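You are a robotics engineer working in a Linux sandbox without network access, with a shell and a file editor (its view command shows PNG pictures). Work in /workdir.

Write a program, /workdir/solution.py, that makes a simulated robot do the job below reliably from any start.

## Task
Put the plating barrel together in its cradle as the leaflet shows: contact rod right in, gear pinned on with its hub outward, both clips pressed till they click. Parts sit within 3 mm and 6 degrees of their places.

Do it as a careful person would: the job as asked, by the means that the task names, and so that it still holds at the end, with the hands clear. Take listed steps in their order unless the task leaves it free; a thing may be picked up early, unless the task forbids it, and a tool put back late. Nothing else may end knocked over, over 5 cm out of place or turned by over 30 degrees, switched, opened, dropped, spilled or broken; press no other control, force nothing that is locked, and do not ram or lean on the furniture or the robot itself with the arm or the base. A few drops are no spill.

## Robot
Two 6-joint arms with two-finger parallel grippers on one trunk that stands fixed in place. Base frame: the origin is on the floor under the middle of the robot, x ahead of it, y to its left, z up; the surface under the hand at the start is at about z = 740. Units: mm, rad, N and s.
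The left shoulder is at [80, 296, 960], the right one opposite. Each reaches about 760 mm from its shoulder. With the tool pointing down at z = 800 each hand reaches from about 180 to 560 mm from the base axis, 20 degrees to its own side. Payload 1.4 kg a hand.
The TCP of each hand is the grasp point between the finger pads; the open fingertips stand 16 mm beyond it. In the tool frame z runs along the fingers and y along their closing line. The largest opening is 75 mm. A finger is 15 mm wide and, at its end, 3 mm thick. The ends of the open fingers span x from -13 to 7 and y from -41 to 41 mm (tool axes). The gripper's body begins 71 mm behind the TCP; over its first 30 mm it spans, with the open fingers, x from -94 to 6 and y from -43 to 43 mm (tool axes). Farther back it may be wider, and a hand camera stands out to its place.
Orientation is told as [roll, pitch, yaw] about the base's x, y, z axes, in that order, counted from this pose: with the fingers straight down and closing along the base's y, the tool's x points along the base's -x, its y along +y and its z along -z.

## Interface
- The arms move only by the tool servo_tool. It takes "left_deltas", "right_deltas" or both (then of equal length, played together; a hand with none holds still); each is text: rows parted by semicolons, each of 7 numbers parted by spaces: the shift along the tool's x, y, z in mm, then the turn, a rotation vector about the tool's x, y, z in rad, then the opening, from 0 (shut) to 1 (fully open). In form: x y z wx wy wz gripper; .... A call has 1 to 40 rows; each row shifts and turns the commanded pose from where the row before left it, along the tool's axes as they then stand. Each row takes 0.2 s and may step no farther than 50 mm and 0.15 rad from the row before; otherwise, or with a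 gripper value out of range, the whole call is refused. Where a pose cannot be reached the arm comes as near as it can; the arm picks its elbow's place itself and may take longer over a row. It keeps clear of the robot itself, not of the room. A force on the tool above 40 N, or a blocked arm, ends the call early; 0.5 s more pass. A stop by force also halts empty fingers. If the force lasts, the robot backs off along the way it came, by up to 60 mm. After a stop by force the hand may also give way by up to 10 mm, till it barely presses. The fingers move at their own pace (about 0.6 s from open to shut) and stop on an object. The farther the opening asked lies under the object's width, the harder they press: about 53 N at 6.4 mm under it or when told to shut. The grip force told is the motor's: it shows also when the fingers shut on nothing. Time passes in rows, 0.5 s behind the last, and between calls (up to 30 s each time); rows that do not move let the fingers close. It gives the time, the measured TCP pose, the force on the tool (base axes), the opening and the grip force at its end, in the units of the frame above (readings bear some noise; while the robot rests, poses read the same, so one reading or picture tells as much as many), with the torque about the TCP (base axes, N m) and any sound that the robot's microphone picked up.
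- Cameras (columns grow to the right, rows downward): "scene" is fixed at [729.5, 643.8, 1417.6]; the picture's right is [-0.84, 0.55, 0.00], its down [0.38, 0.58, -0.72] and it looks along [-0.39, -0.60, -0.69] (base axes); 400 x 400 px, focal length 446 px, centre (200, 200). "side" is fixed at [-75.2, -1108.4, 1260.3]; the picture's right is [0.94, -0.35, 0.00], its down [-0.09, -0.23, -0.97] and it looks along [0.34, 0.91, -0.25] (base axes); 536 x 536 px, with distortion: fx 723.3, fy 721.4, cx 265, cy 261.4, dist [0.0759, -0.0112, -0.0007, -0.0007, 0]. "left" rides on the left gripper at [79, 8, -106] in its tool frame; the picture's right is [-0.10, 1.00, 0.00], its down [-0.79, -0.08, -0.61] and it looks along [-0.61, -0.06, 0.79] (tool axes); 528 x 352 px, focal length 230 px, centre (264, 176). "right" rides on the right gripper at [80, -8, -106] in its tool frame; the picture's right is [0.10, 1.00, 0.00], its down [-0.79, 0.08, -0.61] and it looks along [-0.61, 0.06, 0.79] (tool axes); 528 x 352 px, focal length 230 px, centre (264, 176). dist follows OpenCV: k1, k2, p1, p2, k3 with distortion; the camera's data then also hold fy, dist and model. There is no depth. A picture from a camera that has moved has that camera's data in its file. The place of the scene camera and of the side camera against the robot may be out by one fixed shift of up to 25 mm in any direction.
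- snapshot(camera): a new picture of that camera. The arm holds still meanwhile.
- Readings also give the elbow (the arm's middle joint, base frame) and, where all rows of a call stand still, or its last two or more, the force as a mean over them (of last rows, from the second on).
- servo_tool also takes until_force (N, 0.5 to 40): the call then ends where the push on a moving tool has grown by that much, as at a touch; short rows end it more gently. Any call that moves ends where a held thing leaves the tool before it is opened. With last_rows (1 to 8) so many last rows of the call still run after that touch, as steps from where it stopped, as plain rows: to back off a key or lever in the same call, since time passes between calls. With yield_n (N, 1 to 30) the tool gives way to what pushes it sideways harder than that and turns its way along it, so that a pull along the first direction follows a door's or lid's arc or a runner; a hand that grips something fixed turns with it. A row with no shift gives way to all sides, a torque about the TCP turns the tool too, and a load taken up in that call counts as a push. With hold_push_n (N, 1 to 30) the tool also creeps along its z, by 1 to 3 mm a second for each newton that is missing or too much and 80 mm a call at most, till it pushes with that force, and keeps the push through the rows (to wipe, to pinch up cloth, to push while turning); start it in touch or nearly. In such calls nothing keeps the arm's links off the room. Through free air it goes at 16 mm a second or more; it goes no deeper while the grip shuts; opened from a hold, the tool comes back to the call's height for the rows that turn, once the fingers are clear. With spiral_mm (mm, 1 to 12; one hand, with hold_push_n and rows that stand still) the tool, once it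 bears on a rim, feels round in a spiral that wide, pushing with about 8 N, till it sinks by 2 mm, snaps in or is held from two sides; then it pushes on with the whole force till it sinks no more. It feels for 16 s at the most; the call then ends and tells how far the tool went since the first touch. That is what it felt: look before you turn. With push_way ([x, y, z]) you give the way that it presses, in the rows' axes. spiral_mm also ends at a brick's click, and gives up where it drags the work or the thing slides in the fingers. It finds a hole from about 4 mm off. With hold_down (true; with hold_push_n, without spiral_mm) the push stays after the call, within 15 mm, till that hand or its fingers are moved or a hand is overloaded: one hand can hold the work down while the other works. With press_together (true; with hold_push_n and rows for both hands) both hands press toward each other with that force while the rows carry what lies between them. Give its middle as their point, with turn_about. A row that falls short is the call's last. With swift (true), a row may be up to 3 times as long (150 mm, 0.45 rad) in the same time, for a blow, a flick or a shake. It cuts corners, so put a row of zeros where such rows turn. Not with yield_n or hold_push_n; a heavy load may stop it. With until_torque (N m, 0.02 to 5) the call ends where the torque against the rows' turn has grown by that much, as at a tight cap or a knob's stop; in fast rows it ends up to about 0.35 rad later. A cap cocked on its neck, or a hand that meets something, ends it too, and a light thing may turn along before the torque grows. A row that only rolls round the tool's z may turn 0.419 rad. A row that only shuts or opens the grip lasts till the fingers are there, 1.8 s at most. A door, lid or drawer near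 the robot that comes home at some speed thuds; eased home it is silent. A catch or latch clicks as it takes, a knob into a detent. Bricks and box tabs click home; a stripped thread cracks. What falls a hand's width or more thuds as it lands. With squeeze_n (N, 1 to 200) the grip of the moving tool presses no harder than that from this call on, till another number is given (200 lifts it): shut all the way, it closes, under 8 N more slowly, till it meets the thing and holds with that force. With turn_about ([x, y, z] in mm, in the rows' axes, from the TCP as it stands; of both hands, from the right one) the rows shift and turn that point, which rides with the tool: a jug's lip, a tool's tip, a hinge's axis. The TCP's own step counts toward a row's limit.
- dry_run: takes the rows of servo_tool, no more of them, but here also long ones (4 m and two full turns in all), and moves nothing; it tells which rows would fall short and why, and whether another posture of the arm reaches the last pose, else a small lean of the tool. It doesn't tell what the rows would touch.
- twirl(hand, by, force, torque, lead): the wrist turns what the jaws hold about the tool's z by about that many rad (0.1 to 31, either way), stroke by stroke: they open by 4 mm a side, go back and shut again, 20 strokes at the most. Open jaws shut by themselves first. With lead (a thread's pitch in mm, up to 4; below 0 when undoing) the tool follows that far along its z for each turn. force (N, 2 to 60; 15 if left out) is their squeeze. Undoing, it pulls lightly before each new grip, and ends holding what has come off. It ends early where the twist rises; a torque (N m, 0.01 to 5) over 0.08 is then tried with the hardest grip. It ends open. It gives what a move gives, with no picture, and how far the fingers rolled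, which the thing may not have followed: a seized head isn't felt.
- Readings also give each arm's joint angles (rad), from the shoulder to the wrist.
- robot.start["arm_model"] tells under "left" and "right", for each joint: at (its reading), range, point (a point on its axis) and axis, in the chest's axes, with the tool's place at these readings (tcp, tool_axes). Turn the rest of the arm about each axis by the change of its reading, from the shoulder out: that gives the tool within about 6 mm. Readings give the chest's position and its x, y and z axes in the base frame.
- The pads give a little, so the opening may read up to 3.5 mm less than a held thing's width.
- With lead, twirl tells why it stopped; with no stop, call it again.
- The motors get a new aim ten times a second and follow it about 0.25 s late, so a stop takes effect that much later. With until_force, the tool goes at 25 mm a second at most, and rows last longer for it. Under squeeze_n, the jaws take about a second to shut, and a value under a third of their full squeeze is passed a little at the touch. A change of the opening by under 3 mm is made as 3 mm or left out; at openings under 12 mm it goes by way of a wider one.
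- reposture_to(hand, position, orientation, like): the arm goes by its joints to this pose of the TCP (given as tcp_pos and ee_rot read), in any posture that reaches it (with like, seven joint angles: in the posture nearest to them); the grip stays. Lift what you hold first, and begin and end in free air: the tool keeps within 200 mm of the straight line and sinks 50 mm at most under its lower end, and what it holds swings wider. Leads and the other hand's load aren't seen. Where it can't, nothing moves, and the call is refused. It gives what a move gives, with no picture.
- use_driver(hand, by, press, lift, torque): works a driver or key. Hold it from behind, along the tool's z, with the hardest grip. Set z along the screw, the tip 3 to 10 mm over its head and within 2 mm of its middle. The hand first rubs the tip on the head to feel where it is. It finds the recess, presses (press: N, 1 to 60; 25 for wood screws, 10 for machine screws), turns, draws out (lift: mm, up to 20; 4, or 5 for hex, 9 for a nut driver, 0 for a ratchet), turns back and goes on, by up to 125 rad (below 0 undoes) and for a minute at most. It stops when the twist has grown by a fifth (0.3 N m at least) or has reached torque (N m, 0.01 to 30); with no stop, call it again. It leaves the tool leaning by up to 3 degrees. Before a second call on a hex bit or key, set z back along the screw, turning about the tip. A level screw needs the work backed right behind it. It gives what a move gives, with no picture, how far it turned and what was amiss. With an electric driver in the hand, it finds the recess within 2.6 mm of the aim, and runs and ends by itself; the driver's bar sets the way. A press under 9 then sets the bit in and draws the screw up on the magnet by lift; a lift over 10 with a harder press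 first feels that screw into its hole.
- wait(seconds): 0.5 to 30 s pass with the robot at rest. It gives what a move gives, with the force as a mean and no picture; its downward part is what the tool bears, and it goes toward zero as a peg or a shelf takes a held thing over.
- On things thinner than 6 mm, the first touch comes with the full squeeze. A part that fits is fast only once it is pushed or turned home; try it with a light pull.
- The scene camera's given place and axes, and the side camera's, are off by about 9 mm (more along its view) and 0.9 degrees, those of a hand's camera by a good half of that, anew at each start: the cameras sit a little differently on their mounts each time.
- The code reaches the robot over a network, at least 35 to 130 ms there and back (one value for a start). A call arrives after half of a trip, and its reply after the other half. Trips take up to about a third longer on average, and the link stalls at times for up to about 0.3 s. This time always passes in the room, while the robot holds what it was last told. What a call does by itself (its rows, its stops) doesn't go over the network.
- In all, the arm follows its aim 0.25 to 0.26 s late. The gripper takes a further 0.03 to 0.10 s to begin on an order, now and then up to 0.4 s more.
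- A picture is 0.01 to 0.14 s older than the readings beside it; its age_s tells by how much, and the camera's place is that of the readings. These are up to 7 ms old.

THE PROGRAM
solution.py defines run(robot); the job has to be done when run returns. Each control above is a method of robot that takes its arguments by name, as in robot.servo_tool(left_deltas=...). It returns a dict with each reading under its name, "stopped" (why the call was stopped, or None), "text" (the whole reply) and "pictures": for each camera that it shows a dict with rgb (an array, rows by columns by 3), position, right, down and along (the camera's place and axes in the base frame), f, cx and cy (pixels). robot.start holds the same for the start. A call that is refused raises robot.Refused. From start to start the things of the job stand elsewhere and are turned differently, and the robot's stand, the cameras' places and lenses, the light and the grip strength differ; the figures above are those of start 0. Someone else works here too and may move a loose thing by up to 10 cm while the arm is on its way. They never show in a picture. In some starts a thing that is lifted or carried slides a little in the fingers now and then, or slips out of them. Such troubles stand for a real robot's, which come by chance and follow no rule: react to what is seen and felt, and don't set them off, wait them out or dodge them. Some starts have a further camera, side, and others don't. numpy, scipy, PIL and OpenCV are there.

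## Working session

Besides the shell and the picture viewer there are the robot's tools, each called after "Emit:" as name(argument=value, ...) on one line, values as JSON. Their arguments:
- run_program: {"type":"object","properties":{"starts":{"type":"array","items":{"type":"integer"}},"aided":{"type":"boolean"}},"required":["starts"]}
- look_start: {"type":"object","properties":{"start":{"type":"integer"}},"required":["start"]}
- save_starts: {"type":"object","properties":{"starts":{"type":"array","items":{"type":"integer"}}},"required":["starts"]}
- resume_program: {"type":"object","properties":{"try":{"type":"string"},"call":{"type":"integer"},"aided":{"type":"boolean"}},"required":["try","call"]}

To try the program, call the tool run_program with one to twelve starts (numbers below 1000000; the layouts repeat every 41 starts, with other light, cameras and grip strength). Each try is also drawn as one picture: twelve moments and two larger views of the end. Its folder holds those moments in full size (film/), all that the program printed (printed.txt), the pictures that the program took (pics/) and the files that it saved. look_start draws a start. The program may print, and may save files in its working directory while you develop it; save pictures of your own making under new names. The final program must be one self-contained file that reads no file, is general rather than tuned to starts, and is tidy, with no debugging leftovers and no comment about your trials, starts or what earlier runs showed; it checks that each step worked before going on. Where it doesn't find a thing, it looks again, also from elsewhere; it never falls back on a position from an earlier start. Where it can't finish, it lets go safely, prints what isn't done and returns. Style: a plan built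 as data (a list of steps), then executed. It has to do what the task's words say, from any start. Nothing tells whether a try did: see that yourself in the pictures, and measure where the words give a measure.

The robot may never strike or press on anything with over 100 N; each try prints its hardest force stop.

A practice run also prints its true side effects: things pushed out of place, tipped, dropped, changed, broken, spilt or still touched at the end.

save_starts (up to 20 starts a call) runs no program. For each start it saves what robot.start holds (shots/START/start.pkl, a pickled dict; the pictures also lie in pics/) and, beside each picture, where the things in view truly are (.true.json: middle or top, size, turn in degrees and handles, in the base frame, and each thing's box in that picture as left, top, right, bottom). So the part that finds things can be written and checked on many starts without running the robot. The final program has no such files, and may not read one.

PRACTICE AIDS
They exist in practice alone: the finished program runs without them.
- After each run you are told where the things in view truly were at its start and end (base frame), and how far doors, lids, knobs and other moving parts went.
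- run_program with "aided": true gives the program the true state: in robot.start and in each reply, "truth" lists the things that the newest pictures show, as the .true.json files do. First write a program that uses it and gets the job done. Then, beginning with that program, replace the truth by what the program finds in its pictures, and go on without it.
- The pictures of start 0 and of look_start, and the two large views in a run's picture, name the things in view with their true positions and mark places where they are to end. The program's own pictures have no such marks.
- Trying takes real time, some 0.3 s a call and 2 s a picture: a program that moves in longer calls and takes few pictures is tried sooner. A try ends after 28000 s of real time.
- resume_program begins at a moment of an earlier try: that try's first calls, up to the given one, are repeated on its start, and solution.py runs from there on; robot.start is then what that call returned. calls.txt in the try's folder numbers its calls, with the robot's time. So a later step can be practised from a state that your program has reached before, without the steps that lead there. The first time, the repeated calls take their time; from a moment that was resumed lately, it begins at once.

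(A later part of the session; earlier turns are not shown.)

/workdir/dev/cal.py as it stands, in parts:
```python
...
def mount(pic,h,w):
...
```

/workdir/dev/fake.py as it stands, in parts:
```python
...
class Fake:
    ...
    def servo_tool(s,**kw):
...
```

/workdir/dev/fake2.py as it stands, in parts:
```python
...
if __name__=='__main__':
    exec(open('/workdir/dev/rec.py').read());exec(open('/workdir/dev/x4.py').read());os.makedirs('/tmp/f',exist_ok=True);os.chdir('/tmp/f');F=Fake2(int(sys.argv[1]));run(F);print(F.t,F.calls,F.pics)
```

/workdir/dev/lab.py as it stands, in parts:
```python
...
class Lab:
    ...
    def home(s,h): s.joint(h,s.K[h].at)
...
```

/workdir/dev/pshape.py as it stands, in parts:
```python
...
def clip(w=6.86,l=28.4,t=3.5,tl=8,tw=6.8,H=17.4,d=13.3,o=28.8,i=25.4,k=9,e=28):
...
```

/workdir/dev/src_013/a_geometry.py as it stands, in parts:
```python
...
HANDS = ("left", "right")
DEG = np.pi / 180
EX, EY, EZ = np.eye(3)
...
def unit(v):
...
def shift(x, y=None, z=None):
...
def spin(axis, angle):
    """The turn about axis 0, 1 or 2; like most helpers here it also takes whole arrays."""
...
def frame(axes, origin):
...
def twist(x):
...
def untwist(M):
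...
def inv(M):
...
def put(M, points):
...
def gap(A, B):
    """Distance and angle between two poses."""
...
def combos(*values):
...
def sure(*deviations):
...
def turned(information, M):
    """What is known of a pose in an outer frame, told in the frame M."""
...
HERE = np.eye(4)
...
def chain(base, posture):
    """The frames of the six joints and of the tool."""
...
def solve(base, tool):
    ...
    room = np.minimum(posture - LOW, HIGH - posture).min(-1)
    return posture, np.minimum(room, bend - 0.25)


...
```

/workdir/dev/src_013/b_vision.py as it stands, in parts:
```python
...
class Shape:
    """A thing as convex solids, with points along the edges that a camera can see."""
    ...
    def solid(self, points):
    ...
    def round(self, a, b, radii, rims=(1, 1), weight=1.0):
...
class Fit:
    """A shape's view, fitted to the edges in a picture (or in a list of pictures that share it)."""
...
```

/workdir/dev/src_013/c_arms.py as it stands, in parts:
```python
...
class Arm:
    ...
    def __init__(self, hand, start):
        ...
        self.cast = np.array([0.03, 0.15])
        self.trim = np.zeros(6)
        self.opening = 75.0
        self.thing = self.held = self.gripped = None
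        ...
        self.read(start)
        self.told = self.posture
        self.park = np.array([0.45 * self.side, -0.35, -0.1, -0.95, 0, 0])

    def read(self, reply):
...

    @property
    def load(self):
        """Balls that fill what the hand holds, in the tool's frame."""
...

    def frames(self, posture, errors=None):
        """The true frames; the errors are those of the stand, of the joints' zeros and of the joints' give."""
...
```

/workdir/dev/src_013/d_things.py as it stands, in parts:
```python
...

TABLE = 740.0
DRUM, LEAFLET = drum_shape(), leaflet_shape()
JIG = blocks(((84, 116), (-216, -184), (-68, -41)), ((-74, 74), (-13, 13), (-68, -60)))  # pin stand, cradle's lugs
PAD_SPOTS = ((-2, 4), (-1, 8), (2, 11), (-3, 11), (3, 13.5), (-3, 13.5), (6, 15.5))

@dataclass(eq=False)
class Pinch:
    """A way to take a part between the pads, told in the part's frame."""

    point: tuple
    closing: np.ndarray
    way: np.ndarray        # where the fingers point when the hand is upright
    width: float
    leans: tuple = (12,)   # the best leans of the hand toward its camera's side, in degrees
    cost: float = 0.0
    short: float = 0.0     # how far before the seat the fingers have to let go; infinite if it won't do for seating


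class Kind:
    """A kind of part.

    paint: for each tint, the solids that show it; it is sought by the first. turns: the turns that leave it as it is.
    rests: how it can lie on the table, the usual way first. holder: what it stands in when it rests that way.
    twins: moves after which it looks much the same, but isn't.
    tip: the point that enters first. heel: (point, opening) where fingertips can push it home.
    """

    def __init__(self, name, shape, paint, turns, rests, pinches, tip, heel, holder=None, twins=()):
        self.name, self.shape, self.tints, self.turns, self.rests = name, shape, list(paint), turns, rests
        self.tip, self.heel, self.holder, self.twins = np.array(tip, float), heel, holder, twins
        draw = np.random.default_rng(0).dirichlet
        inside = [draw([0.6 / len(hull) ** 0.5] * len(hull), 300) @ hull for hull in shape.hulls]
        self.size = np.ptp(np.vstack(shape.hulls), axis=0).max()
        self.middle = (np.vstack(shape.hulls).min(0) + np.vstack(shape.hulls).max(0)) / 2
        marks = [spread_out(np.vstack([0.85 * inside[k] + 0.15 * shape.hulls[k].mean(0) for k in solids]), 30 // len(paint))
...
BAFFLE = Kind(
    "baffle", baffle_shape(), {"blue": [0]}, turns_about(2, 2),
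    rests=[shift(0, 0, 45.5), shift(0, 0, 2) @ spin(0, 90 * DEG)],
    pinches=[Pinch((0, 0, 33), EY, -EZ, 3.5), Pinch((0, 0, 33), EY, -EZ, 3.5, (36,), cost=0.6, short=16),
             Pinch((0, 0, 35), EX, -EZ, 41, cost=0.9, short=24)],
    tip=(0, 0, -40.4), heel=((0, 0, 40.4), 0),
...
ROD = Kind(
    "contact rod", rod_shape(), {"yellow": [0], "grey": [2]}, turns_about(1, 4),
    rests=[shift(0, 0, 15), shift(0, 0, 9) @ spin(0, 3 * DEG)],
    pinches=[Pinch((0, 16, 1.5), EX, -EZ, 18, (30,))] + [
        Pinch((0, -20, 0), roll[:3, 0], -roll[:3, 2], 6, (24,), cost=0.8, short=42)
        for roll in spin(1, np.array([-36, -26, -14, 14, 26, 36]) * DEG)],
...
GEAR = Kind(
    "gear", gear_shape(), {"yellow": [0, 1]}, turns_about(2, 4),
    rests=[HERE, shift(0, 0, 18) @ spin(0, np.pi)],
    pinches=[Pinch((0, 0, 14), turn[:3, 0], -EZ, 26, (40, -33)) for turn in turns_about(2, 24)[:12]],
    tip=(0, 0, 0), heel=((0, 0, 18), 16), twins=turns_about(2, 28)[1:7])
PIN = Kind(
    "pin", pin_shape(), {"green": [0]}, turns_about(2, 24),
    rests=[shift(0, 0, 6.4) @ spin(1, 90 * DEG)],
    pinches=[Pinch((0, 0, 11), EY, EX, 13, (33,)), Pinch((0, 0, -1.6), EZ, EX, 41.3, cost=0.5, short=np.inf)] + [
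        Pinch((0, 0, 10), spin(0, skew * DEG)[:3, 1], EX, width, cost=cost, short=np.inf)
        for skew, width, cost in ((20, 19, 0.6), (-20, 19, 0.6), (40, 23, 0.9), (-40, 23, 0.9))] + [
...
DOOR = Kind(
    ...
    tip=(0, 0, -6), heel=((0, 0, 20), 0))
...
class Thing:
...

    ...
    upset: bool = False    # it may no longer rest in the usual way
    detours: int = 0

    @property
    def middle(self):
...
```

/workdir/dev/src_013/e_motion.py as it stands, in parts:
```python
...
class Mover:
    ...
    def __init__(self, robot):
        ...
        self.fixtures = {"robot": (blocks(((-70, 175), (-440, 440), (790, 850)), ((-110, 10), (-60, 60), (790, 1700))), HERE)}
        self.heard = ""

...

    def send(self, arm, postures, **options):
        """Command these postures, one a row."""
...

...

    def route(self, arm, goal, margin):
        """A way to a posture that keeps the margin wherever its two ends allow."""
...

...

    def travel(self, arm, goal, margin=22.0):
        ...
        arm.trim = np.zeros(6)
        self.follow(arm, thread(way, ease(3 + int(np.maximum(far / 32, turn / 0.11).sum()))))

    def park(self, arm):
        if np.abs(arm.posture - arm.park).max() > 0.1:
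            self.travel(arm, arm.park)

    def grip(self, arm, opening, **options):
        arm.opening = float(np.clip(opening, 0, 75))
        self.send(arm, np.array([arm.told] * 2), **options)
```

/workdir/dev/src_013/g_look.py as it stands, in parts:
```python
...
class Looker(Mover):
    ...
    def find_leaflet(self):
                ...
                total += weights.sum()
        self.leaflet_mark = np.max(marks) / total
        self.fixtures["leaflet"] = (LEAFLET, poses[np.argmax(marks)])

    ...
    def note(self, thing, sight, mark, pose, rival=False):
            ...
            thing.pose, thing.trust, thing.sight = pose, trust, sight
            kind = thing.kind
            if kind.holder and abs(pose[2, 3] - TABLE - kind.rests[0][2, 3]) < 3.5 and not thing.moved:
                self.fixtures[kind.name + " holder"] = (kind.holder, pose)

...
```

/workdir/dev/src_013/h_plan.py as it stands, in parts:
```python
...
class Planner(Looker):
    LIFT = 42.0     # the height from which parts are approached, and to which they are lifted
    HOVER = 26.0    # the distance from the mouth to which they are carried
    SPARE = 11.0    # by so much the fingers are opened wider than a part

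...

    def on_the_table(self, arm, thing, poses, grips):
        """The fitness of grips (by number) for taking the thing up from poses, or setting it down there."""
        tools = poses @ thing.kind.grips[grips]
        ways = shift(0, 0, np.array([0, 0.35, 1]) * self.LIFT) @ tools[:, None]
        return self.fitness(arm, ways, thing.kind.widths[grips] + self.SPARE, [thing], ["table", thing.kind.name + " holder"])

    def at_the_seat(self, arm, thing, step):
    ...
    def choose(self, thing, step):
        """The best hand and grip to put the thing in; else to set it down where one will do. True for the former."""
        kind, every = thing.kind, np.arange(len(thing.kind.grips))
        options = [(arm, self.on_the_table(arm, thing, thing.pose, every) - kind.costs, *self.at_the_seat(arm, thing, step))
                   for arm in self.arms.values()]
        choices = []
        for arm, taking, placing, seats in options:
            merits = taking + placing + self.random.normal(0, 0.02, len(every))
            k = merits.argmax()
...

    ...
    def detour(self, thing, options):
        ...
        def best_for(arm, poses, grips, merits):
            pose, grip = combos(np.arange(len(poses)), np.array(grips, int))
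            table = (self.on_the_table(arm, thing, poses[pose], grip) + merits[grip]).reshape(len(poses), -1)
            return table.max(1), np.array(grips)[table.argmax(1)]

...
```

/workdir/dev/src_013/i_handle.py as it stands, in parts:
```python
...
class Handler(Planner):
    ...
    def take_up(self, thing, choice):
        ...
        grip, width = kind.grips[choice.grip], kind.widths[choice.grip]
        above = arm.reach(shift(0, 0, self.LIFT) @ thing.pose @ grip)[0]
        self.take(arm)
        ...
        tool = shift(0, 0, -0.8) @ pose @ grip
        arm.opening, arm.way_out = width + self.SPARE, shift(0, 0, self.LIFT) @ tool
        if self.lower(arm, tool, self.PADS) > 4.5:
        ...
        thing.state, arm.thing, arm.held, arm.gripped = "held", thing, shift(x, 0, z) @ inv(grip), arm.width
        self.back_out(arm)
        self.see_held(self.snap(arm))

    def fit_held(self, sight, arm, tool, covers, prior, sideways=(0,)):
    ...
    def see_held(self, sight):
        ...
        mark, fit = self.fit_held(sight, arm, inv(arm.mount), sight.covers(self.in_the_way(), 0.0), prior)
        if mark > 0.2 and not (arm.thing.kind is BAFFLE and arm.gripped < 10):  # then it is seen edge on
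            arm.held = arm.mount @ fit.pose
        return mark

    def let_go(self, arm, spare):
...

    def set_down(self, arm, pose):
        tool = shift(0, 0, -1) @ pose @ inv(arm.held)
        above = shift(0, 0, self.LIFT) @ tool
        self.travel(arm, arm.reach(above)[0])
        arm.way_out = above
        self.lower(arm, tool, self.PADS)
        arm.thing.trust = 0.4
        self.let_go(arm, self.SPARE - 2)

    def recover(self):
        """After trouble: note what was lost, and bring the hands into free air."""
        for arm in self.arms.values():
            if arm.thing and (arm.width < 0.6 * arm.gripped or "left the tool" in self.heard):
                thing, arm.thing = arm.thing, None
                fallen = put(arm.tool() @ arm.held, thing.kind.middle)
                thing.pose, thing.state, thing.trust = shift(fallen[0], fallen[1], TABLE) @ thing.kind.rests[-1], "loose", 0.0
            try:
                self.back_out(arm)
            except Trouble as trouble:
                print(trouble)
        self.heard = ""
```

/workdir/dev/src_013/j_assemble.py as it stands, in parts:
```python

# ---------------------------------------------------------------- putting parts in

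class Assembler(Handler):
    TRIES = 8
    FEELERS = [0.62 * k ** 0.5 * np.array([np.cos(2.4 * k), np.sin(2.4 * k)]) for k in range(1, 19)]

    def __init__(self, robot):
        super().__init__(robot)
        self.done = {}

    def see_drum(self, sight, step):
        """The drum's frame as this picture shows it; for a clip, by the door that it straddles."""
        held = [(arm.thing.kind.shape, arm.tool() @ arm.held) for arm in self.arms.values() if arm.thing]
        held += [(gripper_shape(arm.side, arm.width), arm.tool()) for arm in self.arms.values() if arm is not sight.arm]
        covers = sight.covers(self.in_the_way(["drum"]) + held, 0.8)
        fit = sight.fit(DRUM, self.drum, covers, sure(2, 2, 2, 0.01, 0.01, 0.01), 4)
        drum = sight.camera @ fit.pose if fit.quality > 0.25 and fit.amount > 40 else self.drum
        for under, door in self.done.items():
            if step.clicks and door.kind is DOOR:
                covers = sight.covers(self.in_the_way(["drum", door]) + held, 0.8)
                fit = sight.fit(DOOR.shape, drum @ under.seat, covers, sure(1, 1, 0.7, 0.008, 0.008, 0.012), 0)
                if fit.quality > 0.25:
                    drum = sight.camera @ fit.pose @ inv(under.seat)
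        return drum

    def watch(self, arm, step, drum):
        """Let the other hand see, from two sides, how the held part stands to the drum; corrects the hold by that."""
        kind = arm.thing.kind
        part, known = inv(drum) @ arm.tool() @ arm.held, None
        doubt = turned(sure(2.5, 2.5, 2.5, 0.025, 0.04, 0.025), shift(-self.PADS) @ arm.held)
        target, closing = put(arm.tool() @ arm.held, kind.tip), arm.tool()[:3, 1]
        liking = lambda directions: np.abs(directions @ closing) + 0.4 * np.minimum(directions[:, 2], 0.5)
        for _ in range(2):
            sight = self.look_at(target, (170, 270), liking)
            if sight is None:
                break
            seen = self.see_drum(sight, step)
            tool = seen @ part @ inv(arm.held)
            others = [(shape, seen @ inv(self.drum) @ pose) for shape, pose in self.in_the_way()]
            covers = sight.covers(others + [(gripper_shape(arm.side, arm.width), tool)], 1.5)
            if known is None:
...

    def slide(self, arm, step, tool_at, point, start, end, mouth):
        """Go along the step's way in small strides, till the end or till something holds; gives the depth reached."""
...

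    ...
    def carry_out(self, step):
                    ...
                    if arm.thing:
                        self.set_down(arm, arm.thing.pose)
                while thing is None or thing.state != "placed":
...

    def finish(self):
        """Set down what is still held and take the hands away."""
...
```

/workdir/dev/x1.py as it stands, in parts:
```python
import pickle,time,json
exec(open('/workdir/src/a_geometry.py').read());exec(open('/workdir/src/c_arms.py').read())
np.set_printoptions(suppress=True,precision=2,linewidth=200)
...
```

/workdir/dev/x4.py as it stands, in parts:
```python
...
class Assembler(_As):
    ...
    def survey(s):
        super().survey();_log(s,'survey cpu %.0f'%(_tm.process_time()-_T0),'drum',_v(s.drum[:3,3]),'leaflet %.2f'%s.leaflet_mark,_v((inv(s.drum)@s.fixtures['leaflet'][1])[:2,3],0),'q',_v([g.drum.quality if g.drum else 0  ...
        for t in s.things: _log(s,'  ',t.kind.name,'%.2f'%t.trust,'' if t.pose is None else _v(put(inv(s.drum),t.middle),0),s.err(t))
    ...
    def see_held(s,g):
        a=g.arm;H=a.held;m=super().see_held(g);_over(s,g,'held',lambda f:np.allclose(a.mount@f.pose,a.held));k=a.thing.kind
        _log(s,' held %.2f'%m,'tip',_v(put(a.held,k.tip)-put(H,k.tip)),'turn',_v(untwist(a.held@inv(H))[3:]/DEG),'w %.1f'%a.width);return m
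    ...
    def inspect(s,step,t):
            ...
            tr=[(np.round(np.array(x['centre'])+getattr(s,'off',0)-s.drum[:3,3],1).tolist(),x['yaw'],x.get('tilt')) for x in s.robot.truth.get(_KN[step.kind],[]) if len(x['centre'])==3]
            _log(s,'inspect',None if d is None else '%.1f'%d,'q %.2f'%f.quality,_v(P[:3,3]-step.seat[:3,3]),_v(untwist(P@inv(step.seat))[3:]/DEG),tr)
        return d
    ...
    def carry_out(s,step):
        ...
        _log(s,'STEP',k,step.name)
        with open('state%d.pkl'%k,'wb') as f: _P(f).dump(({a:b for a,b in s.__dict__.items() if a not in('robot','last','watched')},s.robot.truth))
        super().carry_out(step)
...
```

```bash
cd /workdir; export OMP_NUM_THREADS=1; python - <<'E'
exec(open('dev/sub.py').read())
sub('src/a_geometry.py','return posture, np.minimum(room, bend - 0.25)','return posture, np.minimum(room, 0.6 * (bend - 0.22))')
sub('src/c_arms.py','''        self.told = self.posture
''','''        self.forget_command()
''')
sub('src/c_arms.py','''        self.trim = np.zeros(6)
''','')
sub('src/c_arms.py','''    @property
    def load(self):''','''    def forget_command(self):
        """told is the pose last commanded, aimed the posture meant by it, and trim the allowance for the joints' lag."""
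        self.told, self.aimed, self.trim = chain(self.base, self.posture)[-1], self.posture, np.zeros(6)

    @property
    def load(self):''')
s=open('src/e_motion.py').read()
a=s.index('    def send(self');b=s.index('    def route(self')
s=s[:a]+'''    def send(self, arm, poses):
        """Command these poses of the tool, one a row."""
        for first in range(0, len(poses), 40):
            some = poses[first:first + 40]
            rows = np.c_[untwist(inv(np.concatenate([[arm.told], some[:-1]])) @ some), np.full(len(some), arm.opening / 75)]
            text = ";".join(" ".join(f"{value:.6f}" for value in row) for row in rows)
            try:
                reply = self.robot.servo_tool(**{arm.hand + "_deltas": text})
            except self.robot.Refused as refusal:
                raise Trouble(f"the {arm.hand} arm refused a move ({refusal})") from refusal
            for each in self.arms.values():
                each.read(reply)
            arm.told = some[-1]
            self.clicked |= any(word in str(reply.get("heard")) for word in ("snap", "click"))
            if reply["stopped"] or "out of reach" in reply["text"]:
                arm.forget_command()
                raise Trouble(f"the {arm.hand} arm stopped short ({reply['stopped'] or 'out of reach'})")
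            if arm.thing and arm.width < min(5, arm.gripped / 2):
                arm.forget_command()
                raise Trouble(f"the {arm.thing.kind.name} slipped out of the fingers")

    def follow(self, arm, postures, rest=2):
        poses = shift(arm.trim[:3]) @ chain(arm.base, postures)[-1] @ twist(arm.trim * [0, 0, 0, 1, 1, 1])
        before = np.concatenate([[arm.told], poses[:-1]])
        far, turn = gap(before, poses)
        pieces = np.ceil(np.maximum(far / 44, turn / 0.135) + 1e-9).astype(int)
        self.send(arm, np.concatenate([*map(between, before, poses, pieces)] + [poses[-1:]] * rest))
        arm.aimed = postures[-1]

    def glide(self, arm, tool, pace=10.0, rest=1):
        """Take the tool straight to a pose, by about pace mm a row."""
        start = arm.frames(arm.aimed)[-1]
        far, turn = gap(start, tool)
        way = start @ twist(np.outer(ease(2 + int(max(far, turn * 250) / pace)), untwist(inv(start) @ tool)))
        postures, reach = arm.reach(way)
        if reach[-1] < 0.012 or reach.min() < 0:
            raise Trouble(f"the {arm.hand} arm cannot reach there")
        self.follow(arm, postures, rest)

    def correct(self, arm, tool, point, free=np.zeros(3), slack=0.0):
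        """Trim the command by what the readings miss of a pose, above all at a point of the tool.

        The miss along the free direction, and the first millimetres of slack, are left as they are.
        """
        now = arm.tool()
        miss = put(tool, point) - put(now, point)
        miss -= free * (miss @ free)
        miss = unit(miss) * max(0, np.linalg.norm(miss) - slack)
        turn = untwist(inv(now) @ tool)[3:] * (0 if slack else 0.4)
        limits = np.array([9, 9, 9, 0.04, 0.04, 0.04])
        arm.trim = np.clip(arm.trim + np.r_[0.7 * miss - now[:3, :3] @ np.cross(turn, point), turn], -limits, limits)

    def aim(self, arm, tool, point, within=0.8, tries=4, free=np.zeros(3)):
        """Glide to a pose and work off the joints' lag."""
        self.glide(arm, tool)
        for _ in range(tries):
            miss = put(tool, point) - put(arm.tool(), point)
            if np.linalg.norm(miss - free * (miss @ free)) < within:
                break
            self.correct(arm, tool, point, free)
            self.glide(arm, tool, rest=0)

'''+s[b:]
s=s.replace('self.heard = ""','self.clicked = False')
s=s.replace('''        self.follow(arm, thread(way, ease(3 + int(np.maximum(far / 32, turn / 0.11).sum()))))
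''','''        self.follow(arm, thread(way, ease(3 + int(np.maximum(far / 32, turn / 0.11).sum()))))
        far, turn = gap(arm.told, chain(arm.base, arm.posture)[-1])
        if far > 14 or turn > 0.09:
            arm.forget_command()
            self.follow(arm, goal[None])
''')
s=s.replace('''    def grip(self, arm, opening, **options):
        arm.opening = float(np.clip(opening, 0, 75))
        self.send(arm, np.array([arm.told] * 2), **options)''','''    def grip(self, arm, opening):
        arm.opening = float(np.clip(opening, 0, 75))
        self.send(arm, np.array([arm.told] * 2))''')
open('src/e_motion.py','w').write(s)

s=open('src/d_things.py').read()
a=s.index('@dataclass(eq=False)\nclass Step');b=s.index('@dataclass(eq=False)\nclass Thing')
s=s[:a]+'''@dataclass(eq=False)
class Step:
    """One part to be put in. Seat and way are told in the drum's frame, depths back from the seat."""

    name: str
    kind: Kind
    seat: np.ndarray
    way: np.ndarray
    entry: float           # the depth at which the tip meets the mouth
    play: float            # how far apart the tries lie when the hand feels for the mouth
    force: float           # the push that it gets at the seat
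    view: tuple = None     # from where its depth is seen best, to either side
    askew: float = 0.0     # the turn with which it passes the mouth more easily
    clicks: bool = False   # it is home when it is heard to click
    watched: bool = False  # its own hand's camera does not see well how it is held


PLAN = [
    Step("baffle into its slot", BAFFLE, shift(0, 0, 3.5), -EZ, 88.9, 2.4, 4, (0, 0.6, 0.8), askew=28 * DEG, watched=True),
    Step("contact rod right in", ROD, shift(0, 96, 0), -EY, 136, 2.8, 11, (0.6, 0.1, 0.8), watched=True),
    Step("gear onto the shaft, hub outward", GEAR, shift(0, -85, 0) @ spin(0, 90 * DEG), EY, 34, 1.4, 7, (0.5, 0.35, 0.8)),
    Step("pin through the shaft", PIN, shift(0, -111.5, 6), -EZ, 22.3, 2.4, 4, (0.65, 0.45, 0.6)),
    Step("door onto the collar", DOOR, shift(0, 0, 52), -EZ, 6, 1.5, 5, (0.75, 0.2, 0.6)),
    Step("clip at the gear's end", CLIP, shift(0, -46.6, 57), -EZ, 12.4, 1.7, 26, clicks=True),
    Step("clip at the rod's end", CLIP, shift(0, 46.6, 57), -EZ, 12.4, 1.7, 26, clicks=True),
]


'''+s[b:]
s=s.replace('''    detours: int = 0
''','''    detours: int = 0
    lift: float = LIFT     # the height from which it is approached, and to which it is lifted
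''').replace('TABLE = 740.0\n','TABLE = 740.0\nLIFT = 42.0\n')
open('src/d_things.py','w').write(s)

sub('src/h_plan.py','''    LIFT = 42.0     # the height from which parts are approached, and to which they are lifted
''','')
sub('src/h_plan.py','''    def on_the_table(self, arm, thing, poses, grips):
        """The fitness of grips (by number) for taking the thing up from poses, or setting it down there."""
        tools = poses @ thing.kind.grips[grips]
        ways = shift(0, 0, np.array([0, 0.35, 1]) * self.LIFT) @ tools[:, None]
        return self.fitness(arm, ways, thing.kind.widths[grips] + self.SPARE, [thing], ["table", thing.kind.name + " holder"])
''','''    def on_the_table(self, arm, thing, tools, widths):
        """The fitness of tool poses for taking the thing up, or for setting it down."""
        ways = shift(0, 0, np.array([0, 15, thing.lift])) @ tools[:, None]
        return self.fitness(arm, ways, widths + self.SPARE, [thing], ["table", thing.kind.name + " holder"])
''')
sub('src/h_plan.py','''        kind, every = thing.kind, np.arange(len(thing.kind.grips))
        options = [(arm, self.on_the_table(arm, thing, thing.pose, every) - kind.costs, *self.at_the_seat(arm, thing, step))
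                   for arm in self.arms.values()]''','''        kind = thing.kind
        options = [(arm, self.on_the_table(arm, thing, thing.pose @ kind.grips, kind.widths) - kind.costs,
                    *self.at_the_seat(arm, thing, step)) for arm in self.arms.values()]''')
sub('src/h_plan.py','self.random.normal(0, 0.02, len(every))','self.random.normal(0, 0.02, len(taking))')
sub('src/h_plan.py','''            table = (self.on_the_table(arm, thing, poses[pose], grip) + merits[grip]).reshape(len(poses), -1)''','''            table = self.on_the_table(arm, thing, poses[pose] @ kind.grips[grip], kind.widths[grip]) + merits[grip]
            table = table.reshape(len(poses), -1)''')

sub('src/i_handle.py','''        above = arm.reach(shift(0, 0, self.LIFT) @ thing.pose @ grip)[0]''','''        above = arm.reach(shift(0, 0, LIFT) @ thing.pose @ grip)[0]''')
sub('src/i_handle.py','''width + self.SPARE, shift(0, 0, self.LIFT) @ tool''','''width + self.SPARE, shift(0, 0, thing.lift) @ tool''')
sub('src/i_handle.py','''        self.back_out(arm)
        self.see_held(self.snap(arm))
''','''        self.back_out(arm)
        thing.lift = LIFT
''')
sub('src/i_handle.py','''        if mark > 0.2 and not (arm.thing.kind is BAFFLE and arm.gripped < 10):  # then it is seen edge on
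            arm.held = arm.mount @ fit.pose
        return mark
''','''        if mark > 0.2:
            arm.held = arm.mount @ fit.pose
''')
s=open('src/i_handle.py').read()
a=s.index('    def set_down(self')
s=s[:a]+'''    def set_down(self, arm, pose):
        self.travel(arm, arm.reach(shift(0, 0, LIFT) @ pose @ inv(arm.held))[0])
        if arm.thing.kind is not BAFFLE:
            self.see_held(self.snap(arm))
        tool = shift(0, 0, -1) @ pose @ inv(arm.held)
        arm.way_out = shift(0, 0, LIFT) @ tool
        self.lower(arm, tool, self.PADS)
        arm.thing.trust = 0.4
        self.let_go(arm, self.SPARE - 2)

    def put_away(self, arm):
        """Set the held part down where it came from, or else on a free place that suits the hold."""
        thing, kind = arm.thing, arm.thing.kind
        poses = np.concatenate([self.free_places(thing, rest, 400) for rest in kind.rests[bool(kind.holder):]])
        poses = np.concatenate([[thing.pose], poses @ kind.turns[self.random.integers(len(kind.turns), size=len(poses))]])
        merits = self.on_the_table(arm, thing, poses @ inv(arm.held), np.full(len(poses), arm.gripped))
        merits[0] += 1 if thing.pose[2, 3] < TABLE + 50 else -1
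        self.set_down(arm, poses[merits.argmax()])

    def recover(self):
        """After trouble: note what was lost, and bring the hands into free air."""
        reply = self.robot.wait(seconds=0.8)
        for arm in self.arms.values():
            arm.read(reply)
            if arm.thing and arm.width < min(5, arm.gripped / 2):
                thing, arm.thing = arm.thing, None
                fallen = put(arm.tool() @ arm.held, thing.kind.middle)
                thing.pose, thing.state, thing.trust = shift(fallen[0], fallen[1], TABLE) @ thing.kind.rests[-1], "loose", 0.0
            try:
                self.back_out(arm)
            except Trouble as trouble:
                print(trouble)
'''
open('src/i_handle.py','w').write(s)

s=open('src/j_assemble.py').read()
a=s.index('    def see_drum(self');b=s.index('    def slide(self');c=s.index('    def finish(self')
head='''

# ---------------------------------------------------------------- putting parts in

@dataclass(eq=False)
class Course:
    """The straight way on which a hand brings what it holds, or its fingertips, to a step's seat."""

    arm: Arm
    step: Step
    seat: np.ndarray          # where the held frame ends, in the drum's frame
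    tip: np.ndarray           # the point that leads, in the held frame
    drum: np.ndarray          # the drum's pose as this hand last saw it
    askew: float = 0.0
    aside: np.ndarray = 0.0
    told: float = 0.0         # the depth last commanded

    def tool(self, depth):
        along = shift(self.aside - np.multiply.outer(depth, self.step.way))
        return self.drum @ along @ spin(2, self.askew) @ self.seat @ inv(self.arm.held)

    @property
    def point(self):
        return put(self.arm.held, self.tip)

    @property
    def way(self):
        return self.drum[:3, :3] @ self.step.way

    @property
    def reached(self):
        return (put(self.tool(0), self.point) - put(self.arm.tool(), self.point)) @ self.way

    @property
    def push(self):
        return -self.arm.force @ self.way


class Assembler(Handler):
    TRIES = 8
    FEELERS = np.array([(0, 1), (0, -1), (1, 0), (-1, 0), (1, 1), (-1, -1), (-1, 1), (1, -1), (0, 2), (0, -2), (2, 0), (-2, 0)])

    def __init__(self, robot):
        super().__init__(robot)
        self.done = {}

'''
mid=s[a:b]
new='''    def measure(self, course):
        """Bring the hold and the drum's pose up to date with the hand's own camera."""
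        sight = self.snap(course.arm)
        if course.arm.thing and not course.step.watched:
            self.see_held(sight)
        course.drum = self.see_drum(sight, course.step)

    def move(self, course, depth, tries=0, free=np.zeros(3)):
        course.told = depth
        if tries:
            self.aim(course.arm, course.tool(depth), course.point, 0.7, tries, free)
        else:
            self.glide(course.arm, course.tool(depth), rest=0)

    def line_up(self, course, short, watched):
        """Measure close before the mouth, and come into line with it."""
        arm, step = course.arm, course.step
        self.move(course, step.entry + 13, 1)
        self.measure(course)
        if watched:
            self.watch(arm, step, course.drum)
        postures, reach = arm.reach(course.tool(np.linspace(short, step.entry, 3)))
        if reach.min() < 0.02 or self.room(arm, postures, arm.width, but=[arm.thing], alone=True).min() < -4:
            raise Trouble(f"the {step.kind.name} has slid in the fingers")
        if not watched:
            self.move(course, step.entry + 7, 2)
            course.drum = self.see_drum(self.snap(arm), step)
        self.move(course, step.entry + 5, 4)

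    def advance(self, course, end):
        """Go on in strides to a depth; false if something holds the hand up before it."""
        entry = course.step.entry
        while course.reached > end:
            stride = 2.5 if course.told > entry - 16 else np.clip(course.reached - end, 2.5, 8)
            self.move(course, course.told - stride)
            inside = course.reached < entry - 3
            if 0.5 * (course.reached - course.told) + 0.25 * course.push > (4.6 if inside else 3.4):
                break
            self.correct(course.arm, course.tool(course.told), course.point, course.way, 2.0 * inside)
        return course.reached <= end

    def push_home(self, course):
        """Push with the step's force; false if a click was due and did not come."""
        step = course.step
        while course.push < step.force and course.reached - course.told < 5 + 0.65 * step.force:
            if step.clicks and self.clicked or course.told < -12 - step.force:
                break
            self.move(course, course.told - 3.5)
        return self.clicked or not step.clicks

    def feel_in(self, course, end, feelers, home=False):
        """Advance to a depth, and there push the part home; where it is held up, try a little to the side."""
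        across = np.array([EX, np.cross(course.step.way, -EX)]) * course.step.play
        stuck, middle, self.clicked = np.inf, course.aside, False
        for feeler in [None, *feelers]:
            if feeler is not None:
                stuck = min(stuck, course.reached)
                if course.step.clicks and stuck < end:
                    self.move(course, 8)
                    self.see_held(self.snap(course.arm))
                course.aside = middle + feeler @ across
                self.move(course, max(stuck, 0) + 6, 1, course.way)
            if self.advance(course, end) and (not home or self.push_home(course)):
                return True
        return False

    def straighten(self, course):
        """Turn a part that has passed the mouth askew into line with its slot."""
        depth = course.told
        for course.askew in (course.askew / 2, 0.0):
            self.move(course, depth, 1, course.way)
        course.aside = 0.0
        course.arm.way_out = course.tool(course.step.entry + self.HOVER)

    def in_line(self, course):
        """Whether the hand's camera shows the part on the line of its slot, and not beside it."""
        part = inv(self.see_drum(self.snap(course.arm), course.step)) @ course.arm.tool() @ course.arm.held
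        return abs(put(part, course.step.kind.heel[0])[1] - course.seat[1, 3]) < 3.2

    def put_in(self, arm, step, seat, short):
        """Bring the held part to its seat, or as near as its grip allows, and let go."""
        thing, hover = arm.thing, step.entry + self.HOVER
        course = Course(arm, step, seat, step.kind.tip, self.drum, step.askew * np.array([1, -1, 0.6, -0.6, 0]))
        postures, reach = arm.reach(course.tool(hover))
        roomy = self.room(arm, postures, arm.width, alone=True) > 5
        course.askew = course.askew[np.argmax(np.minimum(reach, 0.3) * roomy + np.abs(course.askew))]
        self.travel(arm, arm.reach(course.tool(hover))[0])
        arm.way_out, entered = course.tool(hover), False
        for attempt in range(3):
            course.aside, feelers = 0.0, self.FEELERS[:4 + 4 * attempt]
            if not entered:
                self.line_up(course, short, step.watched or attempt > 0)
            if step.askew and not entered:
                entered = self.feel_in(course, step.entry - 6, feelers)
                if not entered:
                    continue
                self.straighten(course)
            if entered:
                self.move(course, min(course.told, step.entry - 7) if attempt == 0 else step.entry - 8, 1, course.way)
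                self.measure(course)
                self.move(course, course.told, 3, course.way)
            if self.feel_in(course, short + min(4, step.entry / 2), feelers, not short) and (not entered or self.in_line(course)):
                arm.way_out = course.tool(max(short + 32, min(step.entry, 45)))
                self.let_go(arm, 5)
                thing.state, thing.trust = "placed", 1.0
                return
        raise Trouble(f"the {step.kind.name} would not go in")

    def inspect(self, step, thing):
        """Look at a part that was put in; gives its pose in the drum's frame, or None if it is not seen there."""
        kind = step.kind
        highest = put(self.drum @ step.seat, np.vstack(kind.shape.hulls))[:, 2].max()
        top = np.r_[put(self.drum @ step.seat, kind.heel[0])[:2], highest + 2]
        sight = self.look_at(top, (150, 200), lambda directions: np.abs(directions) @ step.view, [thing])
        if sight is None:
            return None
        drum = self.see_drum(sight, step)
        others = [(DRUM, drum)] + [(other.kind.shape, drum @ inv(self.drum) @ other.pose)
                                   for other in self.done.values() if other is not thing]
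        covers, back = sight.covers(others, -0.3), inv(sight.camera) @ drum
        prior = turned(sure(*(0.7 + 3 * np.abs(step.way)), 0.03, 0.03, 0.03), frame(step.seat[:3, :3], np.zeros(3)))
        found = []
        for depth in np.arange(0, min(step.entry + 5, 64), 3.0):
            view = back @ shift(-depth * step.way) @ step.seat
            fit = Fit(kind.shape, sight.picture, covers, view, view, prior, (2, 1.2, 0.7, 0.5))
            found.append((sight.rate(kind, fit, covers) * (1 if depth else 1.1), inv(back) @ fit.pose))
        mark, pose = max(found, key=lambda each: each[0])
        return pose if mark > 0.2 else None

    def press(self, step, thing, depth):
        """Push a part home with the fingertips."""
        heel, opening = step.kind.heel
        rolls, leans = combos(np.arange(24) * 15 * DEG, np.arange(-42, 73, 6) * DEG)
        facing = frame(np.c_[EX, np.cross(step.way, EX), step.way], put(step.seat, heel))
        seats = facing @ spin(2, rolls) @ spin(1, -leans)
        holds = shift(np.where(leans > 0, 7.0, -6.5) * np.minimum(1, np.abs(leans) / 0.1), 0, 16.2)
        ways = self.drum @ shift(-np.outer([0, depth + 4, depth + self.HOVER], step.way)) @ (seats @ inv(holds))[:, None]
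        close = ["drum"] + list(self.done.values())
        merits = [self.fitness(arm, ways, np.full(len(ways), opening), [thing], close) - np.abs(leans - 0.2)
                  for arm in self.arms.values()]
        hand, k = np.unravel_index(np.argmax(merits), (2, len(ways)))
        if merits[hand][k] == -np.inf:
            raise Trouble(f"no hand can press the {step.kind.name}")
        arm = self.arms[HANDS[hand]]
        course = Course(arm, step, seats[k], np.zeros(3), self.drum)
        self.take(arm)
        arm.opening, arm.held = opening, holds[k]
        arm.way_out = course.tool(depth + self.HOVER)
        self.travel(arm, arm.reach(arm.way_out)[0])
        self.measure(course)
        self.move(course, depth + 6, 3)
        self.advance(course, 3)
        self.push_home(course)
        self.back_out(arm)

    def settle(self, step, thing):
        """See that a part that was put in is home. If it isn't, press it, or else leave it to be taken anew."""
        pressed = 0
        for _ in range(6):
            pose = self.inspect(step, thing)
            if pose is None:
                continue
            thing.pose = self.drum @ pose
            depth = (step.seat - pose)[:3, 3] @ step.way
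            if depth < (2.8 if pressed else 1.9) and gap(pose, step.seat)[1] < 0.085:
                return
            if pressed == 3:
                break
            if depth > 1:
                self.press(step, thing, depth)
                pressed += 1
        if pose is None:
            thing.state, thing.trust = "loose", 0.0
        elif step.way[2]:
            thing.state, thing.trust, thing.lift = "loose", 0.4, max(LIFT, step.entry + 15)
        raise Trouble(f"the {step.kind.name} is not in its place")

    def carry_out(self, step):
        thing = None
        for _ in range(self.TRIES):
            try:
                for arm in self.arms.values():
                    if arm.thing:
                        self.put_away(arm)
                while thing is None or thing.state != "placed":
                    thing = self.locate(step.kind)
                    choice, direct = self.choose(thing, step)
                    self.take_up(thing, choice)
                    if direct:
                        self.put_in(choice.arm, step, choice.goal, step.kind.shorts[choice.grip])
                    else:
                        thing.detours += 1
                        self.set_down(choice.arm, choice.goal)
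                if not step.clicks:
                    self.settle(step, thing)
                self.done[step] = thing
                return
            except Trouble as trouble:
                print(f"{step.name}: {trouble}")
                self.recover()
        raise Trouble(f"gave up on the {step.kind.name}")

'''
tail=s[c:].replace('self.set_down(arm, arm.thing.pose)','self.put_away(arm)')
open('src/j_assemble.py','w').write(head+mid+new+tail)

sub('src/g_look.py','''        self.leaflet_mark = np.max(marks) / total
        self.fixtures["leaflet"] = (LEAFLET, poses[np.argmax(marks)])''','''        if np.max(marks) > 0.3 * total:
            self.fixtures["leaflet"] = (LEAFLET, poses[np.argmax(marks)])
        else:
            behind = Shape(8.0)
            behind.solid(put(poses[(x == 140)], np.vstack(LEAFLET.hulls)).reshape(-1, 3).round())
            self.fixtures["leaflet"] = (behind, HERE)''')
E
grep -n "x, y, yaw = combos" -A3 src/g_look.py; python -c "
import numpy as np;print(np.arange(125,200,4))"
```

```text
172:        x, y, yaw = combos(np.arange(125, 200, 4), np.arange(-130, 131, 5), np.arange(-5, 6) * DEG)
173-        poses, marks, total = self.drum @ shift(x, y, -68) @ spin(2, yaw), 0, 0
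174-        for sight in self.sights:
175-            back = inv(sight.camera)
[125 129 133 137 141 145 149 153 157 161 165 169 173 177 181 185 189 193
 197]
```

```bash
cd /workdir; export OMP_NUM_THREADS=1; python - <<'E'
exec(open('dev/sub.py').read())
sub('src/g_look.py','poses[(x == 140)]','poses[np.abs(x - 145) < 2]')
sub('src/j_assemble.py','''            if not entered:
                self.line_up(course, short, step.watched or attempt > 0)
            if step.askew and not entered:
                entered = self.feel_in(course, step.entry - 6, feelers)
                if not entered:
                    continue
                self.straighten(course)
            if entered:
                self.move(course, min(course.told, step.entry - 7) if attempt == 0 else step.entry - 8, 1, course.way)
                self.measure(course)
''','''            if entered:
                self.move(course, step.entry - 8, 1, course.way)
            else:
                self.line_up(course, short, step.watched or attempt > 0)
            if step.askew and not entered:
                entered = self.feel_in(course, step.entry - 6, feelers)
                if not entered:
                    continue
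                self.straighten(course)
            if entered:
                self.measure(course)
''')
sub('src/j_assemble.py','''            if depth < (2.8 if pressed else 1.9) and gap(pose, step.seat)[1] < 0.085:
''','''            tilt = np.linalg.norm(np.cross(untwist(pose @ inv(step.seat))[3:], step.way))
            if depth < (2.8 if pressed else 1.9) and tilt < 0.09:
''')
sub('src/i_handle.py','''        poses = np.concatenate([[thing.pose], poses @''','''        origin = self.fixtures.get(kind.name + " holder", (None, thing.pose))[1]
        poses = np.concatenate([[origin], poses @''')
sub('src/i_handle.py','merits[0] += 1 if thing.pose[2, 3]','merits[0] += 1 if origin[2, 3]')
s=open('dev/x4.py').read()
s=s.replace("'leaflet %.2f'%s.leaflet_mark,","'leaflet',s.fixtures['leaflet'][0] is LEAFLET,")
s=s.replace("m=super().see_held(g);_over(s,g,'held',lambda f:np.allclose(a.mount@f.pose,a.held));k=a.thing.kind","super().see_held(g);f=_over(s,g,'held',lambda f:np.allclose(a.mount@f.pose,a.held));k=a.thing.kind;m=f.quality if f else 0")
a=s.index('    def slide(');b=s.index('    def inspect(')
s=s[:a]+'''    def move(s,c,depth,tries=0,*a):
        n=len(s.robot.log);super().move(c,depth,tries,*a);m=s.miss(c.arm,c.tool(depth),c.point)
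        t='%.0f:%.1f%s%s'%(depth,c.reached,_v(np.delete(-m,np.abs(c.way).argmax())),'F%.0f'%c.push)+('*' if s.robot.log[-1][2].get('heard') else '')
        if hasattr(s,'rows'): s.rows.append(t)
        else: _log(s,'  move',t,'x%d'%(len(s.robot.log)-n),'aside',_v(np.zeros(3)+c.aside),'trim',_v(c.arm.trim[:3]))
    def _rows(s,name,f,*a):
        s.rows=[];r=None
        try: r=f(*a);return r
        finally:
            rows=s.rows;del s.rows;_log(s,' '+name,r,' '.join(rows if len(rows)<14 else rows[:8]+['..']+rows[-4:]))
    def advance(s,*a): return s._rows('advance',super().advance,*a)
    def push_home(s,*a): return s._rows('push',super().push_home,*a)
    def in_line(s,c):
        r=super().in_line(c);_log(s,' in line',r,_v(put(inv(s.D)@c.arm.tool()@c.arm.held,c.step.kind.heel[0])));return r
    def put_away(s,a): _log(s,'put away');super().put_away(a)
'''+s[b:]
s=s.replace("_log(s,'inspect',None if d is None else '%.1f'%d,","_log(s,'inspect',d is not None,")
s=s.replace("if a not in('robot','last','watched')","if a not in('robot','last','watched','rows')")
open('dev/x4.py','w').write(s)
E
timeout 550 python dev/fake2.py 8 2>&1 | tail -20; cut -c1-260 /tmp/f/trace.txt | tail -n 100 | head -60
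```

```text
During handling of the above exception, another exception occurred:

Traceback (most recent call last):
  File "/workdir/dev/fake2.py", line 25, in <module>
    exec(open('/workdir/dev/rec.py').read());exec(open('/workdir/dev/x4.py').read());os.makedirs('/tmp/f',exist_ok=True);os.chdir('/tmp/f');F=Fake2(int(sys.argv[1]));run(F);print(F.t,F.calls,F.pics)
                                                                                                                                                                      ~~~^^^
  File "<string>", line 111, in run
  File "/workdir/src/j_assemble.py", line 313, in run
    assembler.carry_out(step)
    ~~~~~~~~~~~~~~~~~~~^^^^^^
  File "<string>", line 84, in carry_out
  File "/workdir/src/j_assemble.py", line 291, in carry_out
    self.recover()
    ~~~~~~~~~~~~^^
  File "<string>", line 77, in recover
  File "/workdir/src/i_handle.py", line 114, in recover
    reply = self.robot.wait(seconds=0.8)
  File "<string>", line 14, in call
AttributeError: 'Fake2' object has no attribute 'wait'
 53  144s survey cpu 35 drum [445.1 -0.8 808.0] leaflet 0.73 [161 0] q [0.56 0.73 0.59 0.62 0.64 0.76 0.60 0.56 0.63 0.60 0.58 0.55 0.75 0.61] cast ['[0.01 0.12]', '[0.01 0.12]']
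 53  144s    baffle 0.60 [-119 130 -22] [1.1 0.3 0.6]
 53  144s    contact rod 0.45 [102 177 -53] [2.8 2.7 0.4]
 53  144s    gear 0.35 [-147 -169 -59] [ 2.4 -0.2 -0.5]
 53  144s    pin 0.68 [-61 -193 -62] [ 2.2 -0.4  0.4]
 53  144s    door 0.56 [-152 -30 -54] [-0.7  3.7  0.7]
 53  144s    clip 0.64 [3 -178 -53] [ 1.  -0.3  0.2]
 53  144s    clip 0.66 [8 -301 -52] [2.6 2.5 0.9]
 56  155s locate baffle 0.59 [-117 132 -21] [3.2 2.3 1.8]
 56  155s choose right direct merit 2.2 width 4 lean 19 spot cpu 38
 59  168s  pregrasp q 0.66 [2.1 2.1 -0.3][0.5 -0.1 0.2] [1.1 0.2 1.5]
 66  174s  lower 0.6 miss [0.0 0.1 -0.6] F [0 0 0]
 67  175s  grip 0 -> 2.5
 69  177s  held 0.65 tip [1.4 0.3 -0.5] turn [0.0 0.5 0.1] w 2.5
 71  182s  held 0.66 tip [0.1 -0.0 -0.1] turn [0.0 -0.0 -0.0] w 2.5
 71  182s  drum 0.66/252  mouth [0.5 0.9 -0.2] [0.1 -0.2 0.2]
 76  186s  held 0.66 tip [0.0 -0.0 -0.1] turn [0.0 -0.0 -0.0] w 2.5
 76  186s  drum 0.68/270  mouth [0.2 0.8 -0.2] [0.1 -0.2 0.2]
 97  205s  slide 91:91.3[-0.2 0.4]F0 89:89.3[-0.3 0.3]F0 87:87.3[-0.2 0.3]F0 85:85.3[-0.3 0.2]F0 83:83.2[-0.2 0.3]F0 79:79.2[-0.2 0.3]F0 75:75.2[-0.2 0.3]F0 71:71.3[-0.2 0.3]F0 67:67.3[-0.2 0.2]F0 .. 47:48.4[0.1 0.5]F0 43:45.1[0.3 0.7]F0 39:41.8[0.5 0.8]F0 35:
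103  211s  held 0.66 tip [0.0 -0.0 -0.1] turn [-0.0 -0.1 -0.0] w 2.5
103  211s  drum 0.66/268  mouth [0.2 0.7 -0.1] [0.1 -0.2 0.2]
105  216s  drum 0.52/259  mouth [0.1 3.8 -0.2] [0.4 -1.2 1.0]
108  230s  drum 0.73/116  mouth [-1.9 0.1 0.3] [-0.7 0.6 -0.1]
109  237s  watch 0.61/90[-0.8 0.5 0.2] 0.57/107[0.2 0.9 0.4] tip [0.3 -0.0 -0.0] turn [0.2 0.1 -0.1]
142  267s  slide 91:90.6[-3.9 -2.5]F0 89:89.4[-1.8 -0.8]F0 87:87.5[-1.2 -0.3]F0 85:85.0[-1.3 -0.4]F0 83:82.5[-1.4 -0.4]F0 79:77.7[-1.5 -0.6]F0 75:73.0[-1.6 -0.6]F0 71:68.6[-1.7 -0.7]F0 67:64.3[-1.8 -0.8]F0 .. 3:4.1[-0.6 0.1]F0 1:2.0[-0.7 0.1]F0 -1:0.1[-0.7 0.1
144  269s  grip 10 -> 9.5
148  282s  drum 0.78/157  mouth [-0.2 0.6 -2.3] [-0.1 -0.3 0.2]
148  282s inspect 1.2 q 0.47 [0.5 1.0 1.2] [-0.3 -0.0 0.2] [([-120.0, 130.0, -23.0], -90.0, 90)]
150  285s locate contact rod 0.46 [98 177 -53] [-1.9  2.3  0.3]
150  285s choose left direct merit 2.7 width 18 lean 29 spot cpu 47
152  288s  pregrasp q 0.56 [-0.8 -0.6 -1.2][-0.6 0.3 -0.4] [-3.1  1.7 -0.3]
159  295s  lower 0.5 miss [-0.0 -0.0 -0.5] F [0 0 0]
160  296s  grip 0 -> 17.0
162  298s  held 0.51 tip [-1.2 0.3 -2.2] turn [0.2 -1.3 -0.4] w 17.0
164  300s  held 0.55 tip [-0.4 -0.0 -0.1] turn [0.2 -0.2 -0.1] w 17.0
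164  300s  drum 0.49/23  mouth [0.0 0.0 0.0] [0.0 0.0 0.0]
168  303s  held 0.55 tip [-0.3 0.1 -0.1] turn [0.1 -0.1 -0.1] w 17.0
168  303s  drum 0.51/24  mouth [0.0 0.0 0.0] [0.0 0.0 0.0]
170  310s  drum 0.59/196  mouth [-0.9 -1.7 0.2] [-0.3 -0.2 0.0]
173  320s  drum 0.72/313  mouth [-3.9 0.9 -1.5] [0.4 1.8 0.3]
175  329s  watch 0.48/118[-0.8 0.0 0.5] 0.50/95[-0.0 -0.1 1.0] tip [2.9 -1.0 -4.1] turn [1.2 -0.1 -0.1]
221  371s  slide 139:139.1[-0.5 -0.2]F0 137:137.1[-0.1 0.0]F0 135:135.1[-0.0 -0.0]F0 133:133.1[-0.2 0.1]F0 131:131.0[-0.1 0.2]F0 127:127.0[-0.1 0.2]F0 123:122.9[-0.1 0.3]F0 119:118.8[-0.1 0.3]F0 115:114.8[-0.1 0.5]F0 .. 1:-1.8[-1.8 6.8]F0 -1:-3.8[-1.7 6.8]F0 -
223  373s  grip 24 -> 24.0
226  379s  drum 0.72/169  mouth [-3.2 2.6 0.0] [0.3 1.0 -0.1]
226  379s inspect None q 0.19 [-0.5 -0.4 0.3] [0.1 0.9 0.1] [([100.0, 174.0, -53.0], 90.0, 90)]
228  381s  drum 0.65/143  mouth [-3.6 0.7 -0.2] [-0.2 1.1 -0.2]
228  381s inspect None q 0.24 [0.3 -3.5 0.1] [-1.1 0.5 -0.8] [([100.0, 174.0, -53.0], 90.0, 90)]
228  381s TROUBLE Trouble('the contact rod is not in its place')
248  440s locate contact rod 0.83 [-2 36 7] [-101.7 -138.    59.5]
248  440s choose left direct merit 1.9 width 18 lean 30 spot cpu 65
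251  450s TROUBLE Trouble('the contact rod is not where it was')
269  496s locate contact rod 0.81 [-4 33 8] [-103.9 -140.8   60.7]
269  496s choose left direct merit 1.3 width 18 lean 31 spot cpu 88
271  502s TROUBLE Trouble('the contact rod is not where it was')
273  505s locate contact rod 0.55 [-4 31 6] [-104.1 -142.5   59.4]
273  505s choose left direct merit 1.7 width 18 lean 31 spot cpu 93
275  508s TROUBLE Trouble('the contact rod is not where it was')
277  512s locate contact rod 0.42 [-2 31 7] [-102.1 -142.6   59.6]
277  512s choose left direct merit 1.9 width 18 lean 31 spot cpu 99
279  515s TROUBLE Trouble('the contact rod is not where it was')
```

```bash
cd /workdir; export OMP_NUM_THREADS=1; n=$(grep -n "survey" /tmp/f/trace.txt | tail -1 | cut -d: -f1); tail -n +$n /tmp/f/trace.txt | cut -c1-230 | sed -n '9,75p'; grep -n "def servo_tool" -A32 dev/fake.py
```

```text
 40   98s STEP 0 baffle into its slot
 43  110s locate baffle 0.64 [-119 128 -21] [ 1.3 -1.6  2.1]
 43  110s choose left direct merit 2.5 width 4 lean 18 spot cpu 37
 45  114s TROUBLE Trouble('the baffle is not where it was')
35:    def servo_tool(s,**kw):
36-        r=dict(stopped=None,text='',pictures={});s.calls+=1;s.sound=''
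37-        for h,a in s.A.items():
38-            if h+'_deltas' in kw:
39-                rows=np.array([x.split() for x in kw[h+'_deltas'].split(';')],float);s.t+=.5+.2*len(rows)
40-                assert len(rows)<=40 and np.linalg.norm(rows[:,:3],axis=1).max()<=50 and np.linalg.norm(rows[:,3:6],axis=1).max()<=.15
41-                for row in rows:
42-                    s.cmd[h]=s.cmd[h]@twist(row[:6]);q,room=solve(a.base,s.cmd[h]);assert room>0,('out of reach',q)
43-                    b=np.array([1,5,2,11,9,10])/1000;a.posture=np.clip(a.posture,q-b,q+b);a.told=q;s.moved(a,row[6]*75)
44-            P=chain(a.base,a.posture)[-1]
45-            r.update({h+'_tcp_pos':P[:3,3].round(1),h+'_ee_rot':Rotation.from_matrix((P@DOWN)[:3,:3]).as_euler('xyz').round(3),h+'_gripper_width':a.width,h+'_force':np.zeros(3),h+'_torque':np.zeros(3)})
46-        r['t']=s.t;r['text']=s.sound;return r
47-if __name__=='__main__':
48-    exec(open('/workdir/dev/rec.py').read());exec(open(sys.argv[1]).read());os.chdir('/tmp');F=Fake(int(sys.argv[2]));run(F);print([a.errors[6:12]*57 for a in F.A.values()])
```

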